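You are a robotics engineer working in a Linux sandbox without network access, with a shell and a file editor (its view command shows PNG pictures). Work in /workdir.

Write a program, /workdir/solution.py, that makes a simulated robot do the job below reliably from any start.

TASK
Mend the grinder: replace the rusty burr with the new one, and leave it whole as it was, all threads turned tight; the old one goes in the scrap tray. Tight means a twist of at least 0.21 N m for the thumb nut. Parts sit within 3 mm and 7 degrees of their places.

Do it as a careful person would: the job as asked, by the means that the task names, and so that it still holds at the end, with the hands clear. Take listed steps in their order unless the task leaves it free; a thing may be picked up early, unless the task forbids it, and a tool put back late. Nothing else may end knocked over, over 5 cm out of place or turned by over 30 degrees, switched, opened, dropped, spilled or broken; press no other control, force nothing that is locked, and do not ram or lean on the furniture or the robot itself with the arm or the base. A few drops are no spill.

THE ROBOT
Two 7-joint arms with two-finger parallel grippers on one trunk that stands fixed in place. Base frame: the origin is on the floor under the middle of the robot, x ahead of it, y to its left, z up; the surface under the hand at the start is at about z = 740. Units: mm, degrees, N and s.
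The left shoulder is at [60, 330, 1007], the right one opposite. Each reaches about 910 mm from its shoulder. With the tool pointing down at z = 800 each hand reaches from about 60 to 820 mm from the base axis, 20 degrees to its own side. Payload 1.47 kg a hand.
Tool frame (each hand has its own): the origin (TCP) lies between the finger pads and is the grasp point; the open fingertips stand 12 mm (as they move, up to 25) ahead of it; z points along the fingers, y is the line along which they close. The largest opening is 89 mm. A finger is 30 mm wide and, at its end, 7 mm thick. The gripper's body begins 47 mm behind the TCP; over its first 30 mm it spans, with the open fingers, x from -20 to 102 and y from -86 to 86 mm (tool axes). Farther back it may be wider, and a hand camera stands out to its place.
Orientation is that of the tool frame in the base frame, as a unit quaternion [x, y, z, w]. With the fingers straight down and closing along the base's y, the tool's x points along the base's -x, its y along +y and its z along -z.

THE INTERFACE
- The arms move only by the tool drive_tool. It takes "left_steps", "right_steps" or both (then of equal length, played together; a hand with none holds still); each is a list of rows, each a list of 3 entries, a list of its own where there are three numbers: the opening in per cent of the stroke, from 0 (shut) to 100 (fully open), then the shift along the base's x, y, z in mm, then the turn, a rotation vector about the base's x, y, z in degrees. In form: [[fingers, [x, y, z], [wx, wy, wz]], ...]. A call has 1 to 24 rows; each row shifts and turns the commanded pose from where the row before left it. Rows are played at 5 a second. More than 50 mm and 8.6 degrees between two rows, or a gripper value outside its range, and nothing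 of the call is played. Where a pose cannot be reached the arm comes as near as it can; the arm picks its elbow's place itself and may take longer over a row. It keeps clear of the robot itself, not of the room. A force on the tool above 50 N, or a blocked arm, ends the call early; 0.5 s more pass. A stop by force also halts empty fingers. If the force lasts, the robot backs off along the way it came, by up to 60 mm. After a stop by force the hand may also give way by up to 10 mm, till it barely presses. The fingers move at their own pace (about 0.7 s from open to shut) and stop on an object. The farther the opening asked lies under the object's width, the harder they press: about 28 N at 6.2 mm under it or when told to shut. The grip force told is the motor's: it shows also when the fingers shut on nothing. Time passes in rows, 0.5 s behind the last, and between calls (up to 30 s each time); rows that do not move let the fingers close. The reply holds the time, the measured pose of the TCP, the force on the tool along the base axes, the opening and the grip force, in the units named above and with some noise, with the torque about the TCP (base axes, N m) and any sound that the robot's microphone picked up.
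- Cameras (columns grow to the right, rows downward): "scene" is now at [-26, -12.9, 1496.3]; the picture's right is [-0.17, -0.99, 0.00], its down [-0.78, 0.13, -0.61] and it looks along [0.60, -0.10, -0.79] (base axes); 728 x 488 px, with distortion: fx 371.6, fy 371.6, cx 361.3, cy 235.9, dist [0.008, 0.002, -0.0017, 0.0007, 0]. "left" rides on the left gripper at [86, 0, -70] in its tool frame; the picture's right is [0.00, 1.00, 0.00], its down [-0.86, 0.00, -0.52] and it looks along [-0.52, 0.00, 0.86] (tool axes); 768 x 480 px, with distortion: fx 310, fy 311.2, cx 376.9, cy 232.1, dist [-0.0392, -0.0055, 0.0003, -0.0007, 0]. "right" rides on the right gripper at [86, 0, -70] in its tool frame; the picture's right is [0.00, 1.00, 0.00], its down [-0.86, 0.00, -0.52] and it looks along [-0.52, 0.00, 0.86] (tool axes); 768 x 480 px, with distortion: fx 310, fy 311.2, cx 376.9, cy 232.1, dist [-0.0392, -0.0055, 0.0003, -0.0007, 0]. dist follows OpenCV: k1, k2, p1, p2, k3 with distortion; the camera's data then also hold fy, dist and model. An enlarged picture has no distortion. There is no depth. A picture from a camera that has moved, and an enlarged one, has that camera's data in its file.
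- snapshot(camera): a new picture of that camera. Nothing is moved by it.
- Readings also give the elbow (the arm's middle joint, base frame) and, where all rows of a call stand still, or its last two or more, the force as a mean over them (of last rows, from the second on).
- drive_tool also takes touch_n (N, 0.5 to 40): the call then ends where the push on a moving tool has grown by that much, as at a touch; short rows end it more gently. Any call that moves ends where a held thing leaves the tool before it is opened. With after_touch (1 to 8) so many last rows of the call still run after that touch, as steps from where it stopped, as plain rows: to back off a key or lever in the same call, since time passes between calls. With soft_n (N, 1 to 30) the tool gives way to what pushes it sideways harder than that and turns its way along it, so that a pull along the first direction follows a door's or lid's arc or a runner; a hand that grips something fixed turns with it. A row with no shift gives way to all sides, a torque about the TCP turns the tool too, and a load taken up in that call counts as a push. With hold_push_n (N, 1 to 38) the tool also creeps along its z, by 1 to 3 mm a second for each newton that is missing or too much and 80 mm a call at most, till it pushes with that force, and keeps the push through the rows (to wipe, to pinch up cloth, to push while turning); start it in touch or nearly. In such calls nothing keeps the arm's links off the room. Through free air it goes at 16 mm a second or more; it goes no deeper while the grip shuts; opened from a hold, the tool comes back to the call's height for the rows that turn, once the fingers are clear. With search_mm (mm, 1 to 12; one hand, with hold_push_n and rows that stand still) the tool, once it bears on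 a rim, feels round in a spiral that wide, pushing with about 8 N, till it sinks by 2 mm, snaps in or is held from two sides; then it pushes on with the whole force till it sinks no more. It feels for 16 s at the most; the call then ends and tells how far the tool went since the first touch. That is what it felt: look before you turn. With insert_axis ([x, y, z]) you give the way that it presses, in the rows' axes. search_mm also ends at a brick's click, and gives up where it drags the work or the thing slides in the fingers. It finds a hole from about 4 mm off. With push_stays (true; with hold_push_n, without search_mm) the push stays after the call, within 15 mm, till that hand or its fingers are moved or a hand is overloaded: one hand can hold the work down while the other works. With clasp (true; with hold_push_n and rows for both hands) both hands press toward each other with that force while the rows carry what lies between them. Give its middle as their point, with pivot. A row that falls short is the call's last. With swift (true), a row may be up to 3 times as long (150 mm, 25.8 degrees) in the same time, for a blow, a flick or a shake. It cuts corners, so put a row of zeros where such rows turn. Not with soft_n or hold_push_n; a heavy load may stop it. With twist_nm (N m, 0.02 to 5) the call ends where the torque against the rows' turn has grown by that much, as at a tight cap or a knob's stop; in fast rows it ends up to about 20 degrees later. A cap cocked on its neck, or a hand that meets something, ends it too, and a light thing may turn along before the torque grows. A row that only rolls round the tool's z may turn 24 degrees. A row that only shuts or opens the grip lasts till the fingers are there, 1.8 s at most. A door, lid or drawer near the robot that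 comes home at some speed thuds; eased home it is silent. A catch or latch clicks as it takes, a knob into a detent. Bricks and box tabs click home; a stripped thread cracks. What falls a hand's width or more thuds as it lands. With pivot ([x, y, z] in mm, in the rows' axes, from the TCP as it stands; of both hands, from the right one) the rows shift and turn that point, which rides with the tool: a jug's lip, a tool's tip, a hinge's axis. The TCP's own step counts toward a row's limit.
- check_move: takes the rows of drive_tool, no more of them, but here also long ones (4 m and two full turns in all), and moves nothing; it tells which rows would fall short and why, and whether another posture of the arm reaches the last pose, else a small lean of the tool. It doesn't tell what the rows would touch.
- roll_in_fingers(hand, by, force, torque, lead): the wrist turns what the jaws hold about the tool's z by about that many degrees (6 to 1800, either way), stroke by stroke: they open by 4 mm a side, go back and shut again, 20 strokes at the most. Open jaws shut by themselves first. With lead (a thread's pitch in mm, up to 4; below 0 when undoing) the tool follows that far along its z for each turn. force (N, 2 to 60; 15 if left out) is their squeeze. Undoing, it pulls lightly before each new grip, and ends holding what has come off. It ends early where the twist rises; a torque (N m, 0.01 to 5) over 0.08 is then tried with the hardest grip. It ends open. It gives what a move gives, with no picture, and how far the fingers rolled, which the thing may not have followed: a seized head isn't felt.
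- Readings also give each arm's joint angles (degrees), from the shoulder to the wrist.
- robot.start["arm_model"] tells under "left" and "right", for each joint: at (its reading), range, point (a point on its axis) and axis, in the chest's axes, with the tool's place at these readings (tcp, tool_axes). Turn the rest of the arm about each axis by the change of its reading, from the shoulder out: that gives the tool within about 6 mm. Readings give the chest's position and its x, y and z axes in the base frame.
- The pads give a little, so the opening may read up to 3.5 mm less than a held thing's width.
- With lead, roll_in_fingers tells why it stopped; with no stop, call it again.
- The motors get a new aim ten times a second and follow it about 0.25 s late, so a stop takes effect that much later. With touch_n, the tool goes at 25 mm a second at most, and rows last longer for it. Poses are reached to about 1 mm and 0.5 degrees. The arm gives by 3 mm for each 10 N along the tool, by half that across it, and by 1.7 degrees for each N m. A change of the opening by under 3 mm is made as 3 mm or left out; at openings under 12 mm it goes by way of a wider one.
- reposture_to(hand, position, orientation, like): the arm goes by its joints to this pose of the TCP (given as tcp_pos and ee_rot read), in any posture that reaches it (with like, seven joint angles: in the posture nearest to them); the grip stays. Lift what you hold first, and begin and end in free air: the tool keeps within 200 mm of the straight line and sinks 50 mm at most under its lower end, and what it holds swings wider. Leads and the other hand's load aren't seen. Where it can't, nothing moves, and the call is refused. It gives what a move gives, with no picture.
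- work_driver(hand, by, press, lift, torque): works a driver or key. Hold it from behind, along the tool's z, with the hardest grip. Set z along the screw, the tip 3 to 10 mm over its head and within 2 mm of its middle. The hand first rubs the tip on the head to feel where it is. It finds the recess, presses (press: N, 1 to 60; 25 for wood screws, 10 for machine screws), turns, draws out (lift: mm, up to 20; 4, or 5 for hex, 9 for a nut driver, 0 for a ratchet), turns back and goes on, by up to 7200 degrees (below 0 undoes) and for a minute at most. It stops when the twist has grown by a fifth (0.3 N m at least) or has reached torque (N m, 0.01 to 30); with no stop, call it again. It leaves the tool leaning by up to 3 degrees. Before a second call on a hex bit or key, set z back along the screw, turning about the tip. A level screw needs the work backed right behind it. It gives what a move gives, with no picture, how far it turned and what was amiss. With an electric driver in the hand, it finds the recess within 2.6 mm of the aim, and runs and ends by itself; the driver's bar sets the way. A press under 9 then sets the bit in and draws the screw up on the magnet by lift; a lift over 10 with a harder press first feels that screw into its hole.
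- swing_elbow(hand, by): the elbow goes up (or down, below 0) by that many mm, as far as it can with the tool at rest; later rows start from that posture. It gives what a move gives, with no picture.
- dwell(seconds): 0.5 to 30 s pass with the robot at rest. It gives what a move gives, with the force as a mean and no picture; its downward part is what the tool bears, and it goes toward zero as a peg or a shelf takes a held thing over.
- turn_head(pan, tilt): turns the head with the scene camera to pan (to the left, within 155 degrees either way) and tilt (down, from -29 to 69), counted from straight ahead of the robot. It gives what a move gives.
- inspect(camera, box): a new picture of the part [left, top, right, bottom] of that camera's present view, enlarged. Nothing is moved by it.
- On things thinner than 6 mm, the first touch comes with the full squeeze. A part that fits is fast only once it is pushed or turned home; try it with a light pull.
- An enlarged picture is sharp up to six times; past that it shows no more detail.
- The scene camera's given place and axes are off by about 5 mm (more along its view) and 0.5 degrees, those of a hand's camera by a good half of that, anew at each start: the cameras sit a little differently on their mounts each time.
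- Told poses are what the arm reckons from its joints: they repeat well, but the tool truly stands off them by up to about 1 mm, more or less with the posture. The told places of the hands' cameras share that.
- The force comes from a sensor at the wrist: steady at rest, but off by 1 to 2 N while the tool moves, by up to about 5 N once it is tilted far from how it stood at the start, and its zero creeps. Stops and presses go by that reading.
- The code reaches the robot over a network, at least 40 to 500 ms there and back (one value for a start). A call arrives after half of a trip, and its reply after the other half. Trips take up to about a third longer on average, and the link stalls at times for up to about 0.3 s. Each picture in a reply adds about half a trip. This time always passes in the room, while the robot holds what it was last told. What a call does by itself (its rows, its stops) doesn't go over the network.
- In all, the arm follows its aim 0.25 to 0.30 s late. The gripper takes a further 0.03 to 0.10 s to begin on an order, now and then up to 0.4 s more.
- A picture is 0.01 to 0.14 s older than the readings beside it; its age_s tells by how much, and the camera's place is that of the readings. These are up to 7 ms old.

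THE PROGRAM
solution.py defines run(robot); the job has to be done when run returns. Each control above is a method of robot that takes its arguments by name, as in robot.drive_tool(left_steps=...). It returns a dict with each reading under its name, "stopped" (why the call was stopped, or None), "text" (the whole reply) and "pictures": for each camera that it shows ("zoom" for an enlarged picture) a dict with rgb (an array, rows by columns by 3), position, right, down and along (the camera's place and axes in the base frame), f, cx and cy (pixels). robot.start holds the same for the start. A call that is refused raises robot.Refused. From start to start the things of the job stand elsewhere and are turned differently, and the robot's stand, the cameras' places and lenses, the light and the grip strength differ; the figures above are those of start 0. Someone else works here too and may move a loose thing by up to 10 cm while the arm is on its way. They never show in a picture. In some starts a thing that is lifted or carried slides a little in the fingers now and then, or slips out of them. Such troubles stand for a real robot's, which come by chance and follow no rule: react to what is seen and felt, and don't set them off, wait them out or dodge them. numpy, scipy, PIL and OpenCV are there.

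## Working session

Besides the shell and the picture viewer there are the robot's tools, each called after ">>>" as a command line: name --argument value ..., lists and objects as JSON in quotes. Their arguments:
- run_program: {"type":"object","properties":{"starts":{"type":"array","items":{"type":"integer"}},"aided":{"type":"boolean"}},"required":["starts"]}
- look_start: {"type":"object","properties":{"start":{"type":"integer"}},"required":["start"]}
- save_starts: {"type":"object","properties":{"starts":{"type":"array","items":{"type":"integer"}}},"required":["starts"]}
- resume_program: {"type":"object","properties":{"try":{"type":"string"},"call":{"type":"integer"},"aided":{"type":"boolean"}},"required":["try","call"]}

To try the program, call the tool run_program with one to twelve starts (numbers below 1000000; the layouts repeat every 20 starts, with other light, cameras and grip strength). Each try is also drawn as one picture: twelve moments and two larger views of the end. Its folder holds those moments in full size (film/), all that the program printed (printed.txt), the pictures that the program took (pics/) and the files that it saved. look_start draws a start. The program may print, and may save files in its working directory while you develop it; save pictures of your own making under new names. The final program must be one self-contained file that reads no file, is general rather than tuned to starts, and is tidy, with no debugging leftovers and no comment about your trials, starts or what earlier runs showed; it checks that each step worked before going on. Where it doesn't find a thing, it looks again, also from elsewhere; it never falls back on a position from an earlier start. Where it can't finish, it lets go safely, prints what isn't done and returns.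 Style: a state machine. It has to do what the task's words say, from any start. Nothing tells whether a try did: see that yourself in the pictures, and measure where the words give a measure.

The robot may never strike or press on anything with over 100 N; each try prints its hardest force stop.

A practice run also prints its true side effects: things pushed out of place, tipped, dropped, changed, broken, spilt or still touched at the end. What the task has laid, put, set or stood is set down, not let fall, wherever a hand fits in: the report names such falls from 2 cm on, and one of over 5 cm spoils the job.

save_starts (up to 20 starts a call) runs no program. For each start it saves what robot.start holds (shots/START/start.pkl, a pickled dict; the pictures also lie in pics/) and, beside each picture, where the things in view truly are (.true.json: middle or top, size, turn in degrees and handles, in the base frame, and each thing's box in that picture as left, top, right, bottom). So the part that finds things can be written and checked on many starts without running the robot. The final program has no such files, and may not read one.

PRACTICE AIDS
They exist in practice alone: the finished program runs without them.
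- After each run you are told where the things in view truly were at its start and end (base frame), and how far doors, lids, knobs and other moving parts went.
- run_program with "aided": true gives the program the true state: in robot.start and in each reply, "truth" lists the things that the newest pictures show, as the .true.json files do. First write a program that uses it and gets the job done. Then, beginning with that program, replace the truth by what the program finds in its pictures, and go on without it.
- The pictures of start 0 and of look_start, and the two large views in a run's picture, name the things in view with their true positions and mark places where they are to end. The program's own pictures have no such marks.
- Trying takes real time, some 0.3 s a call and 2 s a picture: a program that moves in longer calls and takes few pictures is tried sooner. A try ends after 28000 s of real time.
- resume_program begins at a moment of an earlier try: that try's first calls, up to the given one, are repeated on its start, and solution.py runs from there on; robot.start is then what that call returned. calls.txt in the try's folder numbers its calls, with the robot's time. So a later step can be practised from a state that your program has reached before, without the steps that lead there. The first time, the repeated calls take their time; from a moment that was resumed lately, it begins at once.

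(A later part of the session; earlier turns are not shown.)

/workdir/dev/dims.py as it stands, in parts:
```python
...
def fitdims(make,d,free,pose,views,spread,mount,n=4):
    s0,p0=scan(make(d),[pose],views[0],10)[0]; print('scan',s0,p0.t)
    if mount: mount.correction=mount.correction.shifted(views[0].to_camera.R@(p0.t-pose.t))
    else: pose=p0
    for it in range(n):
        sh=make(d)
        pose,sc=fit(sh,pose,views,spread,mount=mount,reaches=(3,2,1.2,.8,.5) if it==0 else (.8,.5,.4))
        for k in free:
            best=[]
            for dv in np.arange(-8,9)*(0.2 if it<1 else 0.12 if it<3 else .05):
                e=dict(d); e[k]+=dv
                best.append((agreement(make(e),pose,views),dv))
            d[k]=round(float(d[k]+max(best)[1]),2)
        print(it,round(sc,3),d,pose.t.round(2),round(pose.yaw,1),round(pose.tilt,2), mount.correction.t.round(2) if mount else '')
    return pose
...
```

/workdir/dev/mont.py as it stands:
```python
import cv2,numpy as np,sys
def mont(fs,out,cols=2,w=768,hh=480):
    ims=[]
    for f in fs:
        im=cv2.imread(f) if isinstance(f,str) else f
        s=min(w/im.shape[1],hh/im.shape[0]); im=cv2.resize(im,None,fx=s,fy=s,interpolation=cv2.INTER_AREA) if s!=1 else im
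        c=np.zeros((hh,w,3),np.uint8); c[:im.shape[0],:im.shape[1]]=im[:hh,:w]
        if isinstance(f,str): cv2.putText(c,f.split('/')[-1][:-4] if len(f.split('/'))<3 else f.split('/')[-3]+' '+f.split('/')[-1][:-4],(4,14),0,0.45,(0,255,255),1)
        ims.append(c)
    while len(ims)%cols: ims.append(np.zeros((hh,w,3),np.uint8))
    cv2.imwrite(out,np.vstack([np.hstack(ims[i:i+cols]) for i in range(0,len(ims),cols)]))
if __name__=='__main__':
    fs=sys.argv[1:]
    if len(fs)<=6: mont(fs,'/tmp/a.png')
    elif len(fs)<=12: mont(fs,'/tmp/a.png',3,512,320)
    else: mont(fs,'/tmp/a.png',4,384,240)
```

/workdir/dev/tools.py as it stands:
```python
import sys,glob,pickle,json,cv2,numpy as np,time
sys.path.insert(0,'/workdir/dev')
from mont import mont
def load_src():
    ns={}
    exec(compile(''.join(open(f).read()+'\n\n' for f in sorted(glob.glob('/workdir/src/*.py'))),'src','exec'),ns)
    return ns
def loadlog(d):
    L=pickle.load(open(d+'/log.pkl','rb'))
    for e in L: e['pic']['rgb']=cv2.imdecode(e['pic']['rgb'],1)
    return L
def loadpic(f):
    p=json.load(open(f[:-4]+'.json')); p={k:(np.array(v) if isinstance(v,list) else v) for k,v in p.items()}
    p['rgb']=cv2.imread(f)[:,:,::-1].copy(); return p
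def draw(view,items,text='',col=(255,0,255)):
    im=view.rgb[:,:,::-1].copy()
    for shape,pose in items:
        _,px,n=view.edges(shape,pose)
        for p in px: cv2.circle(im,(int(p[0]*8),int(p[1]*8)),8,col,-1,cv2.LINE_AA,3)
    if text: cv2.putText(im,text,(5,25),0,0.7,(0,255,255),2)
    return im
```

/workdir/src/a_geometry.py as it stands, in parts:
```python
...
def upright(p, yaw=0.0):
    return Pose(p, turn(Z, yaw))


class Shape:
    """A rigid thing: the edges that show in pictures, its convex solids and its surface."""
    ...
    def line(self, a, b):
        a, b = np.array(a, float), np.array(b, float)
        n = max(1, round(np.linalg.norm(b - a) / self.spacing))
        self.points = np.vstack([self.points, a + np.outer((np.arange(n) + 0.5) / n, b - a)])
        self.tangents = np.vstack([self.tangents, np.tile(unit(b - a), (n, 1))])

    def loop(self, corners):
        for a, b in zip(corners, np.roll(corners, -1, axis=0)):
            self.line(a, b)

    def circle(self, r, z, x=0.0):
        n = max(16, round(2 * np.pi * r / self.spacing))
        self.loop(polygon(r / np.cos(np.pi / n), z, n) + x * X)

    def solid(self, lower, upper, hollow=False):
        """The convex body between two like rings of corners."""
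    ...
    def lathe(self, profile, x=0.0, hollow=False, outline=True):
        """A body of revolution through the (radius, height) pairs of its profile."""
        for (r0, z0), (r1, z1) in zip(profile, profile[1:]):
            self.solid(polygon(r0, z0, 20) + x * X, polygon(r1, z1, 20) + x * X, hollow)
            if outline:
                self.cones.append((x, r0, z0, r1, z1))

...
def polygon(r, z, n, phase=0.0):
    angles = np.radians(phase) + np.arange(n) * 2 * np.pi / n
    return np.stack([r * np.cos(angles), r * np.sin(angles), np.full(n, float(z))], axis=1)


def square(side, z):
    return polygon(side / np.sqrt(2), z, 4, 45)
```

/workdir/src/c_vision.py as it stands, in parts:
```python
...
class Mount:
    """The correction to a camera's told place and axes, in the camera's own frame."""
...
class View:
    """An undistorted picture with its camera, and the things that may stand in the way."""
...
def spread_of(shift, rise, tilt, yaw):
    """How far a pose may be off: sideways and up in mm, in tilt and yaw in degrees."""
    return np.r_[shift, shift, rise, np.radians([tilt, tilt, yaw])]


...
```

View /tmp/a.png

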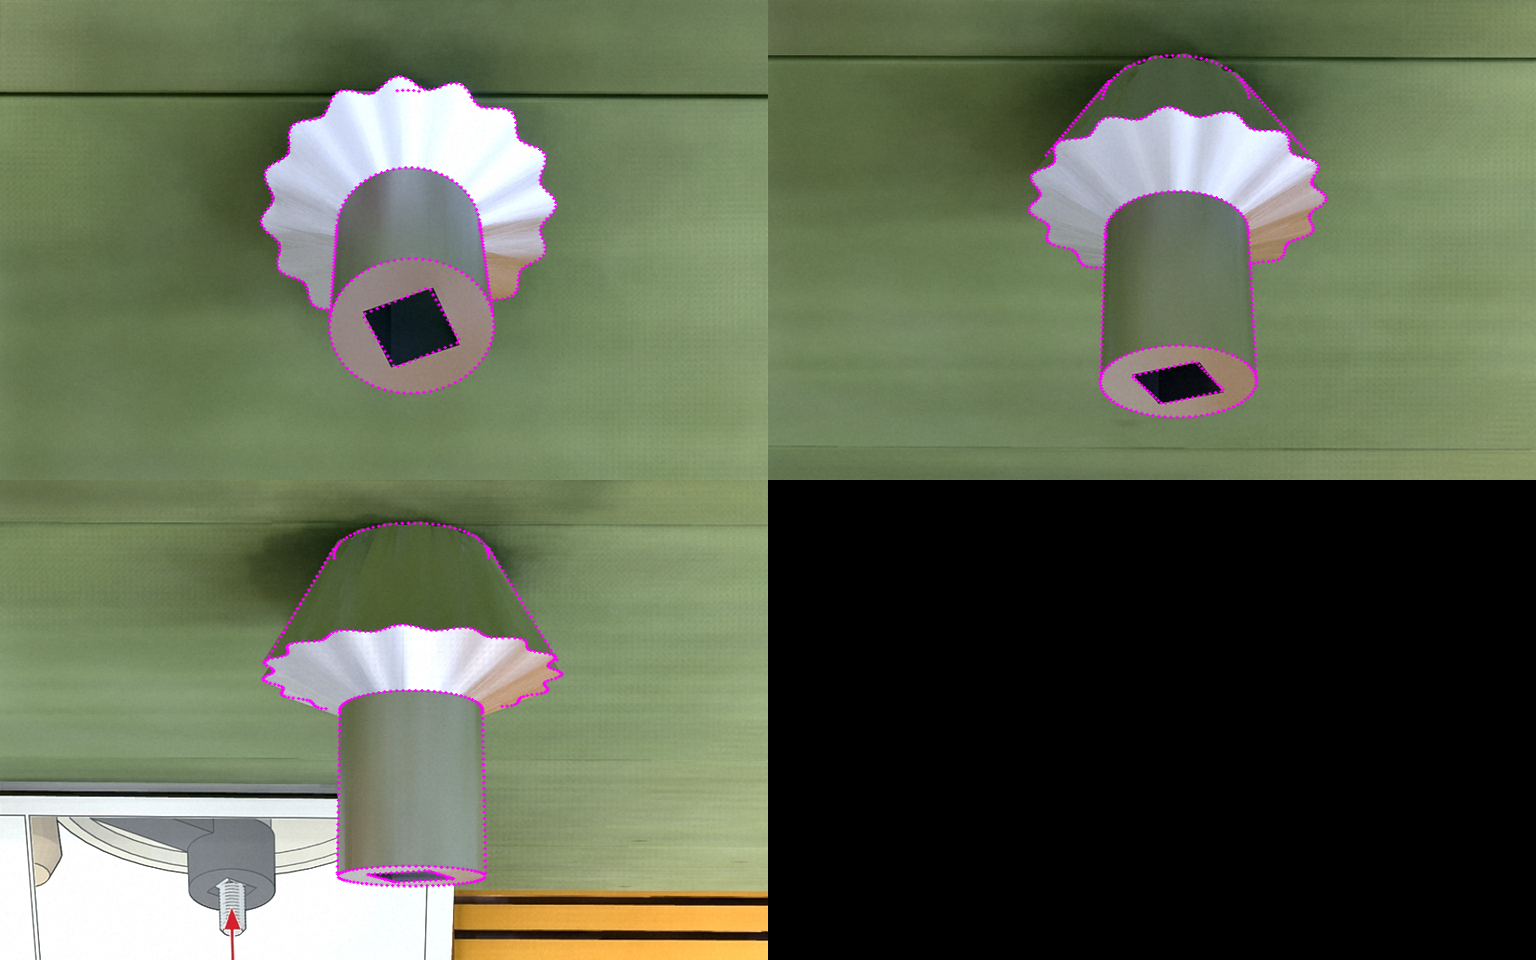

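```bash
cd /workdir/dev; cat > dims2.py <<'EOF'
from dims import *
def burr2(d):
    s=Shape(1.0)
    s.lathe([(12.7,0),(23.1,22),(12,28)],outline=False)
    s.lathe([(12,28),(12,56)])
    s.circle(12,56); s.circle(12,28)
    s.loop(square(d['bore'],56))
    ring=polygon(1,0,96); a=np.arange(96)*2*np.pi/96
    s.loop(ring*(d['rim']+d['amp']*np.cos(16*(a-np.radians(d['ph']))))[:,None]+22*Z)
    s.loop(square(d['bore'],56));s.loop(square(d['bore'],56));
    return s
def grinder(d):
    s=Shape(3.0)
    s.box((-d['b'],-d['b'],0),(d['b'],d['b'],d['zb']),outline=False); s.loop(square(2*d['b'],1))
    s.box((-d['w'],-d['w'],d['zb']),(d['w'],d['w'],d['zt0']),outline=False)
    for p in square(2*d['w']-1,0): s.line(p+d['zb']*Z,p+d['zt0']*Z)
    s.box((-d['t'],-d['t'],d['zt0']),(d['t'],d['t'],d['zt1']),outline=False); s.loop(square(2*d['t'],d['zt1']-1))
    s.lathe([(d['r0'],d['zt1']),(d['r1'],d['z1']),(d['r2'],d['z2'])],hollow=True)
    s.circle(d['r2'],d['z2']); s.circle(d['r3'],d['z2']); s.circle(d['r0'],d['zt1'])
    return s
def crank(d,s=None,z=0):
    s=s or Shape(1.0)
    s.lathe([(13,z),(13,z+20)]); s.circle(13,z); s.circle(13,z+20); s.loop(square(10.8,z+20))
    s.box((10,-d['aw'],z+d['a0']),(d['al'],d['aw'],z+d['a1']))
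    pr=[(d['k0'],z+d['a1']),(d['k1'],z+d['h1']),(d['k2'],z+d['h2']),(d['k3'],z+42)]
    s.lathe(pr,x=d['kx']); s.circle(*pr[0],x=d['kx']); s.circle(*pr[-1],x=d['kx'])
    return s
def nut(d):
    s=Shape(1.0)
    s.solid(polygon(d['R'],d['z0'],12,d['ph']),polygon(d['R'],d['H'],12,d['ph'])); s.loop(polygon(d['R'],d['z0'],12,d['ph'])); s.loop(polygon(d['R'],d['H'],12,d['ph']))
    s.cones.append((0,d['R']-.2,d['z0'],d['R']-.2,d['H']))
    s.lathe([(d['rb'],0),(d['rb'],d['z0'])]); s.circle(d['rb'],0); s.circle(d['rh'],d['H'])
    return s
L=loadlog('/workdir/runs/013_start16')
m=Mount(3,.4)
V=[View(e['pic'],m) for e in L if e['tag']=='burr side']
d=dict(rim=24.3,amp=1.2,bore=10.8,ph=5)
p=fitdims(burr2,d,list(d),upright([540,262,740],22),V,spread_of(.3,.3,.1,5),m,3)
V=[View(e['pic'],m) for e in L if e['tag']=='grinder side']
d=dict(b=60,zb=6,w=52,t=60,zt0=72,zt1=78,r0=23,r1=33,z1=104,r2=56,z2=118,r3=52)
g=upright([570,40,740],-90)
g=fitdims(grinder,d,list(d),g,V,spread_of(.3,.3,.1,1),Mount(.1,.01),5)
dc=dict(aw=6.5,a0=0.5,a1=6,al=87,kx=76,k0=8,k1=11.5,k2=12,k3=8.5,h1=18,h2=32)
c=fitdims(crank,dc,list(dc),upright([570,40,876],-90),V,spread_of(1,1,.5,1),Mount(.1,.01),5)
dn=dict(R=15,z0=4,H=15,rb=10,rh=4.4,ph=0)
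n=fitdims(nut,dn,list(dn),upright([570,40,896],-90),V,spread_of(1,1,.5,10),Mount(.1,.01),4)
mont([draw(v,[(grinder(d),g),(crank(dc),c),(nut(dn),n)]) for v in V],'/tmp/a.png')
EOF
sed -i "s/if mount: mount.correction=/if mount and mount.spread[0]<1: pass\n    elif mount: mount.correction=/" dims.py; time python3 dims2.py
```

```text
scan 0.79401695728302 [538.77143202 267.30473389 740.        ]
0 0.883 {'rim': 24.3, 'amp': 1.2, 'bore': 10.8, 'ph': 4.8} [540.54 262.01 739.65] 21.9 0.03 [ 4.88 -2.01 -0.73]
1 0.887 {'rim': 24.3, 'amp': 1.2, 'bore': 10.68, 'ph': 4.56} [540.59 262.02 739.65] 22.1 0.04 [ 5.05 -2.13 -0.76]
2 0.891 {'rim': 24.3, 'amp': 1.2, 'bore': 10.8, 'ph': 4.44} [540.62 262.02 739.68] 22.3 0.05 [ 5.02 -2.28 -0.81]
scan 0.6207205057144165 [539.01539638  31.84756928 740.        ]
0 0.244 {'b': 61.6, 'zb': 7.6, 'w': 53.6, 't': 59.8, 'zt0': 73.6, 'zt1': 77.8, 'r0': 24.0, 'r1': 31.4, 'z1': 104.2, 'r2': 54.8, 'z2': 116.4, 'r3': 51.8} [569.81  39.93 739.56] -90.2 0.06 [ 0.01 -0.07  0.  ]
1 0.369 {'b': 61.48, 'zb': 8.56, 'w': 54.56, 't': 59.44, 'zt0': 74.56, 'zt1': 77.68, 'r0': 24.0, 'r1': 30.92, 'z1': 104.2, 'r2': 55.76, 'z2': 115.92, 'r3': 51.68} [569.54  39.94 739.47] -90.2 0.03 [ 0.01 -0.11  0.02]
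2 0.55 {'b': 61.6, 'zb': 9.52, 'w': 55.52, 't': 59.32, 'zt0': 75.52, 'zt1': 77.56, 'r0': 24.0, 'r1': 30.68, 'z1': 105.16, 'r2': 55.88, 'z2': 115.92, 'r3': 51.68} [569.54  39.77 739.57] -90.4 0.03 [-0.03 -0.12  0.  ]
3 0.561 {'b': 61.45, 'zb': 9.92, 'w': 55.92, 't': 59.22, 'zt0': 75.92, 'zt1': 77.46, 'r0': 24.1, 'r1': 30.73, 'z1': 105.16, 'r2': 55.93, 'z2': 115.87, 'r3': 51.68} [569.5   39.84 739.59] -90.2 0.01 [-0.05 -0.14 -0.01]
4 0.566 {'b': 61.5, 'zb': 10.32, 'w': 56.32, 't': 59.22, 'zt0': 76.32, 'zt1': 77.46, 'r0': 24.1, 'r1': 30.78, 'z1': 105.16, 'r2': 55.93, 'z2': 115.82, 'r3': 51.73} [569.46  39.89 739.63] -90.3 0.01 [-0.08 -0.13 -0.02]
scan 0.779120683670044 [-23928187.24405614   2730786.96615514  -1831021.76216068]
0 0.537 {'aw': 6.1, 'a0': 0.3, 'a1': 6.0, 'al': 85.4, 'kx': 75.8, 'k0': 7.2, 'k1': 11.3, 'k2': 12.0, 'k3': 8.1, 'h1': 16.8, 'h2': 33.6} [569.74  39.56 875.07] -90.0 0.55 [ 0.02 -0.03 -0.02]
1 0.605 {'aw': 5.98, 'a0': 0.3, 'a1': 6.0, 'al': 84.44, 'kx': 75.68, 'k0': 6.96, 'k1': 11.06, 'k2': 12.0, 'k3': 7.98, 'h1': 16.08, 'h2': 33.84} [569.81  39.58 875.07] -90.2 0.36 [ 0.05 -0.04 -0.02]
2 0.619 {'aw': 5.98, 'a0': 0.3, 'a1': 6.0, 'al': 83.48, 'kx': 75.68, 'k0': 6.96, 'k1': 10.94, 'k2': 11.88, 'k3': 7.98, 'h1': 16.08, 'h2': 33.96} [569.96  39.54 875.06] -90.3 0.31 [ 0.01 -0.05 -0.03]
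3 0.627 {'aw': 6.03, 'a0': 0.3, 'a1': 6.0, 'al': 83.08, 'kx': 75.68, 'k0': 6.96, 'k1': 10.94, 'k2': 11.88, 'k3': 7.98, 'h1': 16.08, 'h2': 33.96} [569.99  39.57 875.06] -90.4 0.33 [-0.02 -0.05 -0.05]
4 0.629 {'aw': 5.98, 'a0': 0.25, 'a1': 6.0, 'al': 83.03, 'kx': 75.68, 'k0': 6.96, 'k1': 10.94, 'k2': 11.88, 'k3': 7.98, 'h1': 16.08, 'h2': 34.11} [569.93  39.56 875.07] -90.4 0.37 [-0.05 -0.05 -0.07]
scan 0.6293748021125793 [-30546232.33986784   -545485.68914777  -3095905.54983556]
0 0.52 {'R': 14.8, 'z0': 4.8, 'H': 15.0, 'rb': 9.6, 'rh': 3.6, 'ph': 1.0} [569.61  39.81 895.28] -90.2 0.03 [-0.01 -0.    0.01]
1 0.657 {'R': 14.8, 'z0': 4.92, 'H': 14.88, 'rb': 9.72, 'rh': 3.6, 'ph': 1.96} [569.48  39.75 895.31] -90.8 0.16 [-0.02 -0.01  0.01]
2 0.666 {'R': 14.8, 'z0': 4.8, 'H': 14.88, 'rb': 9.72, 'rh': 3.72, 'ph': 2.08} [569.56  39.7  895.37] -91.3 0.3 [-0.03 -0.03 -0.  ]
3 0.664 {'R': 14.75, 'z0': 4.8, 'H': 14.83, 'rb': 9.72, 'rh': 3.72, 'ph': 2.48} [569.51  39.74 895.4 ] -91.8 0.27 [-0.03 -0.05 -0.01]
real	0m59.376s
user	0m59.235s
sys	0m0.260s
```

View /tmp/a.png

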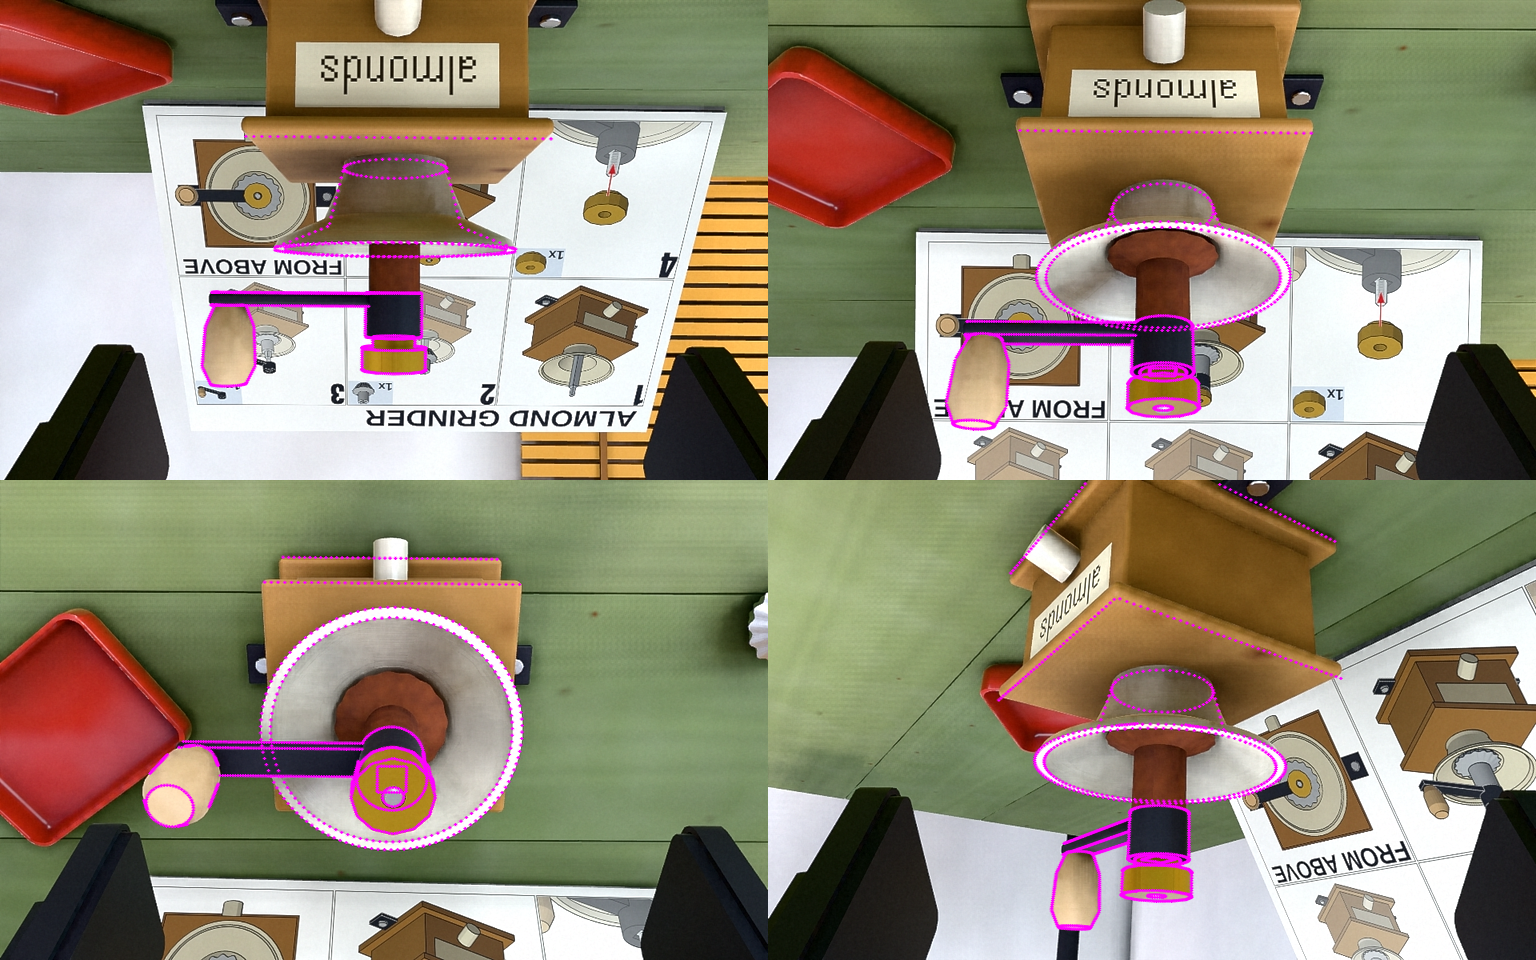

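```bash
cd /workdir && ls -la . src dev runs && cat src/0_head.py src/a_geometry.py
```

```text
.:
total 40
drwxr-xr-x  8 agent agent 4096 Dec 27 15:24 .
drwxr-xr-x 22 root  root  4096 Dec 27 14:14 ..
drwxr-xr-x  2 agent agent 4096 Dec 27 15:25 dev
drwxr-xr-x  2 agent agent 4096 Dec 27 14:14 pics
drwxr-xr-x 26 agent agent 4096 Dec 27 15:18 runs
drwxr-xr-x 22 agent agent 4096 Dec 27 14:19 shots
-rw-r--r--  1 agent agent 8184 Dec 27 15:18 solution.py
drwxr-xr-x  2 agent agent 4096 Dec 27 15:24 src
drwxr-xr-x  3 agent agent 4096 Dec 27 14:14 start0

dev:
total 48
drwxr-xr-x 2 agent agent 4096 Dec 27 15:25 .
drwxr-xr-x 8 agent agent 4096 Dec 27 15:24 ..
-rw-r--r-- 1 agent agent 9087 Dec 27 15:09 aided.py
-rw-r--r-- 1 agent agent 6777 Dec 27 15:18 base.py
-rw-r--r-- 1 agent agent 1787 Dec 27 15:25 dims.py
-rw-r--r-- 1 agent agent 2593 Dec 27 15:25 dims2.py
-rw-r--r-- 1 agent agent 3217 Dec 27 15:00 lib.py
-rw-r--r-- 1 agent agent  874 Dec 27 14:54 mont.py
-rw-r--r-- 1 agent agent  880 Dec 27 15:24 tools.py

runs:
total 104
drwxr-xr-x 26 agent agent 4096 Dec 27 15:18 .
drwxr-xr-x  8 agent agent 4096 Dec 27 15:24 ..
drwxr-xr-x  3 agent agent 4096 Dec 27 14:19 002_start1
drwxr-xr-x  4 agent agent 4096 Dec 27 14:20 003_start0
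drwxr-xr-x  4 agent agent 4096 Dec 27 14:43 004_start0
drwxr-xr-x  4 agent agent 4096 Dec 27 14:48 005_start0
drwxr-xr-x  4 agent agent 4096 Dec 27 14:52 006_start0
drwxr-xr-x  4 agent agent 4096 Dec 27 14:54 007_start0
drwxr-xr-x  4 agent agent 4096 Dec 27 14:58 008_start0
drwxr-xr-x  4 agent agent 4096 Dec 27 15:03 009_start0
drwxr-xr-x  4 agent agent 4096 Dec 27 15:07 010_start0
drwxr-xr-x  4 agent agent 4096 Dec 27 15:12 011_start1
drwxr-xr-x  4 agent agent 4096 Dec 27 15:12 011_start2
drwxr-xr-x  4 agent agent 4096 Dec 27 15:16 012_start0
drwxr-xr-x  4 agent agent 4096 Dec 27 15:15 012_start1
drwxr-xr-x  4 agent agent 4096 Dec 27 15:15 012_start10
drwxr-xr-x  4 agent agent 4096 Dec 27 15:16 012_start11
drwxr-xr-x  4 agent agent 4096 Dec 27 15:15 012_start2
drwxr-xr-x  4 agent agent 4096 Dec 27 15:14 012_start3
drwxr-xr-x  4 agent agent 4096 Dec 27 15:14 012_start4
drwxr-xr-x  4 agent agent 4096 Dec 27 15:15 012_start5
drwxr-xr-x  4 agent agent 4096 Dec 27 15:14 012_start6
drwxr-xr-x  4 agent agent 4096 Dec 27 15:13 012_start7
drwxr-xr-x  4 agent agent 4096 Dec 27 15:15 012_start8
drwxr-xr-x  4 agent agent 4096 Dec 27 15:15 012_start9
drwxr-xr-x  4 agent agent 4096 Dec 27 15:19 013_start16

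src:
total 32
drwxr-xr-x 2 agent agent 4096 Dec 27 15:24 .
drwxr-xr-x 8 agent agent 4096 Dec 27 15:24 ..
-rw-r--r-- 1 agent agent  206 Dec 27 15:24 0_head.py
-rw-r--r-- 1 agent agent 6544 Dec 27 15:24 a_geometry.py
-rw-r--r-- 1 agent agent 9133 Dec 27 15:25 c_vision.py
"""Mend the grinder: swap the rusty burr for the new one and put everything back, tight."""

import cv2
import numpy as np
from scipy.spatial import ConvexHull
from scipy.spatial.transform import Rotation

# ----------------------------------------------------------------------------- geometry

X, Y, Z = np.eye(3)


def unit(v):
    return v / np.maximum(np.linalg.norm(v, axis=-1, keepdims=True), 1e-9)


def wrap(angle, period=360.0):
    return (angle + period / 2) % period - period / 2


def turn(axis, degrees):
    return Rotation.from_rotvec(np.asarray(axis, float) * degrees, degrees=True).as_matrix()


def rotvec(matrix):
    return Rotation.from_matrix(matrix).as_rotvec(degrees=True)


def heading(v):
    return np.degrees(np.arctan2(v[1], v[0]))


def bearing(degrees):
    return turn(Z, degrees)[:, 0]


def angle_between(a, b):
    return np.degrees(np.arccos(np.clip(unit(a) @ unit(b), -1, 1)))


def swing(a, b):
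    """The shortest rotation that takes direction a to direction b."""
    return turn(unit(np.cross(a, b)), angle_between(a, b))


def at_height(p, z):
    return np.array([p[0], p[1], z], float)


def apart(a, b):
    """Distance in the plane of the table."""
    return float(np.hypot(a[0] - b[0], a[1] - b[1]))


class Pose:
    """A rigid placement: rotation R and origin t."""

    def __init__(self, t=(0, 0, 0), R=np.eye(3)):
        self.t, self.R = np.array(t, float), np.array(R, float)

    def __matmul__(self, other):
        return Pose(self.R @ other.t + self.t, self.R @ other.R)

    def __call__(self, points):
        return np.asarray(points, float) @ self.R.T + self.t

    def inverse(self):
        return Pose(-self.R.T @ self.t, self.R.T)

    def shifted(self, by):
        return Pose(self.t + by, self.R)

    def nudged(self, step, about):
        """Shifted by step[:3] and turned by step[3:] (radians) about a point."""
        R = Rotation.from_rotvec(step[3:]).as_matrix()
        return Pose(R @ (self.t - about) + about + step[:3], R @ self.R)

    @property
    def axis(self):
        return self.R[:, 2]

    @property
    def tilt(self):
        return angle_between(self.axis, Z)

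    @property
    def yaw(self):
        return heading(self.R[:, 0])


def upright(p, yaw=0.0):
    return Pose(p, turn(Z, yaw))


class Shape:
    """A rigid thing: the edges that show in pictures, its convex solids and its surface."""

    def __init__(self, spacing=1.5):
        self.spacing = spacing
        self.points, self.tangents = np.zeros((0, 3)), np.zeros((0, 3))
        self.surface = np.zeros((0, 3))
        self.cones, self.solids = [], []

    def line(self, a, b):
        a, b = np.array(a, float), np.array(b, float)
        n = max(1, round(np.linalg.norm(b - a) / self.spacing))
        self.points = np.vstack([self.points, a + np.outer((np.arange(n) + 0.5) / n, b - a)])
        self.tangents = np.vstack([self.tangents, np.tile(unit(b - a), (n, 1))])

    def loop(self, corners):
        for a, b in zip(corners, np.roll(corners, -1, axis=0)):
            self.line(a, b)

    def circle(self, r, z, x=0.0):
        n = max(16, round(2 * np.pi * r / self.spacing))
        self.loop(polygon(r / np.cos(np.pi / n), z, n) + x * X)

    def solid(self, lower, upper, hollow=False):
        """The convex body between two like rings of corners."""
        planes = ConvexHull(np.vstack([lower, upper])).equations
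        self.solids.append((np.unique(planes.round(4), axis=0), hollow))
        step = 2 * self.spacing
        patches = [(lower, upper)]
        if not hollow:
            patches += [(ring, np.tile(ring.mean(0), (len(ring), 1))) for ring in (lower, upper)]
        for a, b in patches:
            rungs = int(np.linalg.norm(b - a, axis=1).max() / step) + 2
            for ring in np.linspace(a, b, rungs):
                ahead = np.roll(ring, -1, axis=0)
                n = int(np.linalg.norm(ahead - ring, axis=1).max() / step) + 1
                self.surface = np.vstack([self.surface, *np.linspace(ring, ahead, n, endpoint=False)])

    def lathe(self, profile, x=0.0, hollow=False, outline=True):
        """A body of revolution through the (radius, height) pairs of its profile."""
        for (r0, z0), (r1, z1) in zip(profile, profile[1:]):
            self.solid(polygon(r0, z0, 20) + x * X, polygon(r1, z1, 20) + x * X, hollow)
            if outline:
                self.cones.append((x, r0, z0, r1, z1))

    def box(self, low, high, outline=True):
        (x0, y0, z0), (x1, y1, z1) = low, high
        lower, upper = (np.array([[x0, y0, z], [x1, y0, z], [x1, y1, z], [x0, y1, z]], float) for z in (z0, z1))
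        self.solid(lower, upper)
        if outline:
            self.loop(lower)
            self.loop(upper)

    @property
    def middle(self):
        return (self.surface.min(0) + self.surface.max(0)) / 2

    def outline(self, eye):
        """Edge points and tangents that are not hidden by the shape itself, seen from eye."""
        points, tangents = [self.points], [self.tangents]
        for x, r0, z0, r1, z1 in self.cones:
            e = eye - x * X
            reach = (r0 + (r1 - r0) * (e[2] - z0) / (z1 - z0)) / max(np.hypot(e[0], e[1]), 1e-6)
            if abs(reach) < 1:
                n = max(1, round(np.hypot(r1 - r0, z1 - z0) / self.spacing))
                for side in (-1, 1):
                    angle = np.arctan2(e[1], e[0]) + side * np.arccos(reach)
                    out = np.array([np.cos(angle), np.sin(angle), 0])
                    a, b = x * X + r0 * out + z0 * Z, x * X + r1 * out + z1 * Z
                    points.append(a + np.outer((np.arange(n) + 0.5) / n, b - a))
                    tangents.append(np.tile(unit(b - a), (n, 1)))
        points, tangents = np.vstack(points), np.vstack(tangents)
        seen = ~self.hides(points, eye)
        return points[seen], tangents[seen]

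    def hides(self, points, eye):
        """Which points lie behind the shape, seen from eye (all in the shape's frame)."""
        hidden = np.zeros(len(points), bool)
        for planes, hollow in self.solids:
            room = -planes[:, 3] - points @ planes[:, :3].T - 0.12
            rate = (eye - points) @ planes[:, :3].T
            t = room / np.where(np.abs(rate) < 1e-9, 1e-9, rate)
            enter = np.maximum(np.where(rate < -1e-9, t, 0).max(1), 0)
            crossed = enter < np.where(rate >= -1e-9, t, 1).min(1)
            hidden |= crossed & (room.min(1) < -1) if hollow else crossed
        return hidden


def polygon(r, z, n, phase=0.0):
    angles = np.radians(phase) + np.arange(n) * 2 * np.pi / n
    return np.stack([r * np.cos(angles), r * np.sin(angles), np.full(n, float(z))], axis=1)


def square(side, z):
    return polygon(side / np.sqrt(2), z, 4, 45)
```

```bash
cd /workdir && cat src/c_vision.py && cat dev/tools.py
```

```text
# ----------------------------------------------------------------------------- vision

def colour_tensor(rgb, blur):
    """The structure tensor (xx, yy, xy) of a picture at a blur, and the level of its noise."""
    image = cv2.GaussianBlur(np.sqrt(rgb + 12), (0, 0), blur)
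    gx, gy = (cv2.Sobel(image, cv2.CV_32F, *order, scale=blur / 8) for order in ((1, 0), (0, 1)))
    tensor = np.dstack([(gx * gx).sum(2), (gy * gy).sum(2), (gx * gy).sum(2)])
    floor = np.percentile(tensor[::4, ::4, 0] + tensor[::4, ::4, 1], 35)
    return tensor, 5 * float(floor) + 0.006


class Mount:
    """The correction to a camera's told place and axes, in the camera's own frame."""

    def __init__(self, shift_mm, turn_deg):
        self.correction = Pose()
        self.spread = np.r_[[shift_mm] * 3, [np.radians(turn_deg)] * 3]


class View:
    """An undistorted picture with its camera, and the things that may stand in the way."""

    def __init__(self, picture, mount, screens=()):
        self.rgb = np.asarray(picture["rgb"])[:, :, :3]
        self.f, self.centre = picture["f"], np.array([picture["cx"], picture["cy"]])
        axes = Rotation.from_matrix(np.array([picture[k] for k in ("right", "down", "along")]).T)
        self.told = Pose(picture["position"], axes.as_matrix()).inverse()
        self.mount, self.screens = mount, list(screens)
        self._slopes, self._grains = {}, {}

    @property
    def to_camera(self):
        return self.mount.correction @ self.told

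    @property
    def eye(self):
        return self.to_camera.inverse().t

    def project(self, points):
        p = self.to_camera(points)
        return self.centre + self.f * p[..., :2] / np.maximum(p[..., 2:], 1.0)

    def scale(self, point):
        """Pixels to the millimetre at a point."""
        return self.f / max(self.to_camera(point)[2], 1.0)

    def on_plane(self, pixels, z):
        """Where the rays through pixels meet the level z."""
        flat = (np.asarray(pixels, float) - self.centre) / self.f
        rays = np.concatenate([flat, np.ones_like(flat[..., :1])], axis=-1) @ self.to_camera.R
        return self.eye + rays * (z - self.eye[2]) / np.minimum(rays[..., 2:], -1e-6)

    def inside(self, pixels, margin=3):
        size = np.array(self.rgb.shape[1::-1])
        return np.all((pixels > margin) & (pixels < size - 1 - margin), axis=-1)

    def slopes(self, blur):
        blur = 2 ** (round(2 * np.log2(max(blur, 1.0))) / 2)
        if blur not in self._slopes:
            self._slopes[blur] = colour_tensor(self.rgb.astype(np.float32), blur)
        return self._slopes[blur]

    def grain(self, shrink):
        """Edge directions (as doubled angles, longer where clearer) of the shrunk picture."""
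        if shrink not in self._grains:
            small = cv2.resize(self.rgb.astype(np.float32), None, fx=shrink, fy=shrink,
                               interpolation=cv2.INTER_AREA if shrink < 1 else cv2.INTER_LINEAR)
            tensor, noise = colour_tensor(small, 1.0)
            xx, yy, xy = np.moveaxis(tensor, 2, 0)
            self._grains[shrink] = np.dstack([xx - yy, 2 * xy]) / (xx + yy + 2 * noise)[..., None]
        return self._grains[shrink]

    def edges(self, shape, pose):
        """The shape's edge points in view: places in the room, pixels and normals."""
        eye = self.eye
        points, tangents = shape.outline(pose.inverse()(eye))
        points, tangents = pose(points), tangents @ pose.R.T
        pixels = self.project(points)
        along = self.project(points + 0.1 * tangents) - pixels
        seen = self.inside(pixels) & (np.linalg.norm(along, axis=1) > 0.02 * self.scale(pose.t))
        for screen, place in self.screens:
            back = place.inverse()
            seen[seen] = ~screen.hides(back(points[seen]), back(eye))
        return points[seen], pixels[seen], unit(along[seen])[:, ::-1] * [1, -1]

    def probe(self, pixels, normals, reach, blur):
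        """Along each normal, the offset of the likeliest edge within reach, and its clarity."""
        tensor, noise = self.slopes(blur)
        step = max(0.5, blur / 2)
        offsets = np.arange(-np.ceil(reach / step) - 1, np.ceil(reach / step) + 2) * step
        grid = (pixels[:, None] + offsets[:, None] * normals[:, None]).astype(np.float32)
        t = cv2.remap(tensor, grid, None, cv2.INTER_LINEAR)
        nx, ny = normals[:, :1], normals[:, 1:]
        across = np.maximum(t[..., 0] * nx * nx + t[..., 1] * ny * ny + 2 * t[..., 2] * nx * ny, 0)
        clarity = across / (across + 8 * np.maximum(t[..., 0] + t[..., 1] - across, 0) + noise)
        slope = np.sqrt(across)
        before, here, after = slope[:, :-2], slope[:, 1:-1], slope[:, 2:]
        merit = (here >= before) * (here > after) * clarity[:, 1:-1] * np.exp(-(offsets[1:-1] / reach) ** 2)
        best = merit.argmax(1)
        a, b, c = (s[np.arange(len(best)), best] for s in (before, here, after))
        fine = np.clip((a - c) / np.minimum(2 * (a - 2 * b + c), -1e-9), -0.5, 0.5)
        found = merit.max(1) > 0
        return offsets[1:-1][best] + fine * step, found * clarity[np.arange(len(best)), best + 1]


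def spread_of(shift, rise, tilt, yaw):
    """How far a pose may be off: sideways and up in mm, in tilt and yaw in degrees."""
    return np.r_[shift, shift, rise, np.radians([tilt, tilt, yaw])]


def fit(shape, pose, views, spread, reaches=(3, 2, 1.2, 0.8, 0.5, 0.4), mount=None):
    """Slides a shape's outline onto the edges in the views; gives the pose and how well it fits.

    With mount, that camera's correction is estimated along with the pose.
    """
    spreads = np.r_[spread, mount.spread if mount else np.full(6, 1e-6)]
    moved = np.zeros(12)
    for reach in reaches:
        middle = pose(shape.middle)
        rows, errors, weights = [], [], []
        for view in views:
            points, pixels, normals = view.edges(shape, pose)
            if len(points) < 8:
                continue
            scale = view.scale(middle)
            offset, clarity = view.probe(pixels, normals, max(reach * scale, 1.5), 0.25 * reach * scale)
            p = view.to_camera(points)
            pull = np.c_[normals, -(normals * p[:, :2]).sum(1) / p[:, 2]] * view.f / p[:, 2:] / scale
            room = pull @ view.to_camera.R
            rows.append(np.c_[room, np.cross(points - middle, room), pull, np.cross(p, pull)])
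            errors.append(offset / scale)
            weights.append(clarity * min(scale, 3.0) / 3)
        if not rows:
            return pose, 0.0
        rows, errors, weights = np.vstack(rows), np.concatenate(errors), np.concatenate(weights)
        step = np.zeros(12)
        for _ in range(4):
            w = weights / (1 + ((errors - rows @ step) / (0.4 * reach)) ** 2) ** 2 / (0.6 * reach + 0.2) ** 2
            normal = (rows.T * w) @ rows + np.diag(spreads ** -2)
            step = np.linalg.solve(normal, (rows.T * w) @ errors - moved / spreads ** 2)
        moved += step
        pose = pose.nudged(step[:6], middle)
        if mount:
            mount.correction = mount.correction.nudged(step[6:], np.zeros(3))
    return pose, agreement(shape, pose, views)


def agreement(shape, pose, views):
    """The share of the shape's outline that lies on edges in the views."""
    total, count = 0.0, 0
    for view in views:
        _, pixels, normals = view.edges(shape, pose)
        if len(pixels):
            scale = view.scale(pose(shape.middle))
            slack = max(0.45 * scale, 1.0)
            offset, clarity = view.probe(pixels, normals, 2 * slack, 0.2 * scale)
            total += np.sum(clarity * np.exp(-0.5 * (offset / slack) ** 2))
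        count += max(len(pixels), len(shape.points) // 5)
    return total / count


def scan(shape, poses, view, radius, cell=1.0, peaks=1):
    """Tries each pose at all level shifts within radius; gives (score, pose), the best first."""
    scale = view.scale(poses[0](shape.middle))
    shrink = 2 ** (round(-3 * np.log2(scale * cell)) / 3)
    r = int(np.ceil(radius * scale * shrink))
    field = np.pad(view.grain(shrink), ((r + 1, r + 1), (r + 1, r + 1), (0, 0)))
    windows = np.lib.stride_tricks.sliding_window_view(field, (2 * r + 1, 2 * r + 1), axis=(0, 1))
    found = []
    for pose in poses:
        _, pixels, normals = view.edges(shape, pose)
        if len(pixels) < len(shape.points) // 6:
            continue
        every = len(pixels) // 160 + 1
        (u, v), (nx, ny) = np.round((pixels[::every] + 0.5) * shrink + 0.5).astype(int).T, normals[::every].T
        wanted = np.c_[nx * nx - ny * ny, 2 * nx * ny].astype(np.float32)
        scores = np.tensordot(wanted, windows[v, u], 2) / (len(u) + 10 / every)
        middle = pose(shape.middle)
        for _ in range(peaks):
            row, column = np.unravel_index(scores.argmax(), scores.shape)
            pixel = view.project(middle) + (np.array([column, row]) - r) / shrink
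            found.append((float(scores[row, column]), pose.shifted(view.on_plane(pixel, middle[2]) - middle)))
            cv2.circle(scores, (int(column), int(row)), 6, -1.0, -1)
    return sorted(found, key=lambda entry: -entry[0])
import sys,glob,pickle,json,cv2,numpy as np,time
sys.path.insert(0,'/workdir/dev')
from mont import mont
def load_src():
    ns={}
    exec(compile(''.join(open(f).read()+'\n\n' for f in sorted(glob.glob('/workdir/src/*.py'))),'src','exec'),ns)
    return ns
def loadlog(d):
    L=pickle.load(open(d+'/log.pkl','rb'))
    for e in L: e['pic']['rgb']=cv2.imdecode(e['pic']['rgb'],1)
    return L
def loadpic(f):
    p=json.load(open(f[:-4]+'.json')); p={k:(np.array(v) if isinstance(v,list) else v) for k,v in p.items()}
    p['rgb']=cv2.imread(f)[:,:,::-1].copy(); return p
def draw(view,items,text='',col=(255,0,255)):
    im=view.rgb[:,:,::-1].copy()
    for shape,pose in items:
        _,px,n=view.edges(shape,pose)
        for p in px: cv2.circle(im,(int(p[0]*8),int(p[1]*8)),8,col,-1,cv2.LINE_AA,3)
    if text: cv2.putText(im,text,(5,25),0,0.7,(0,255,255),2)
    return im
```

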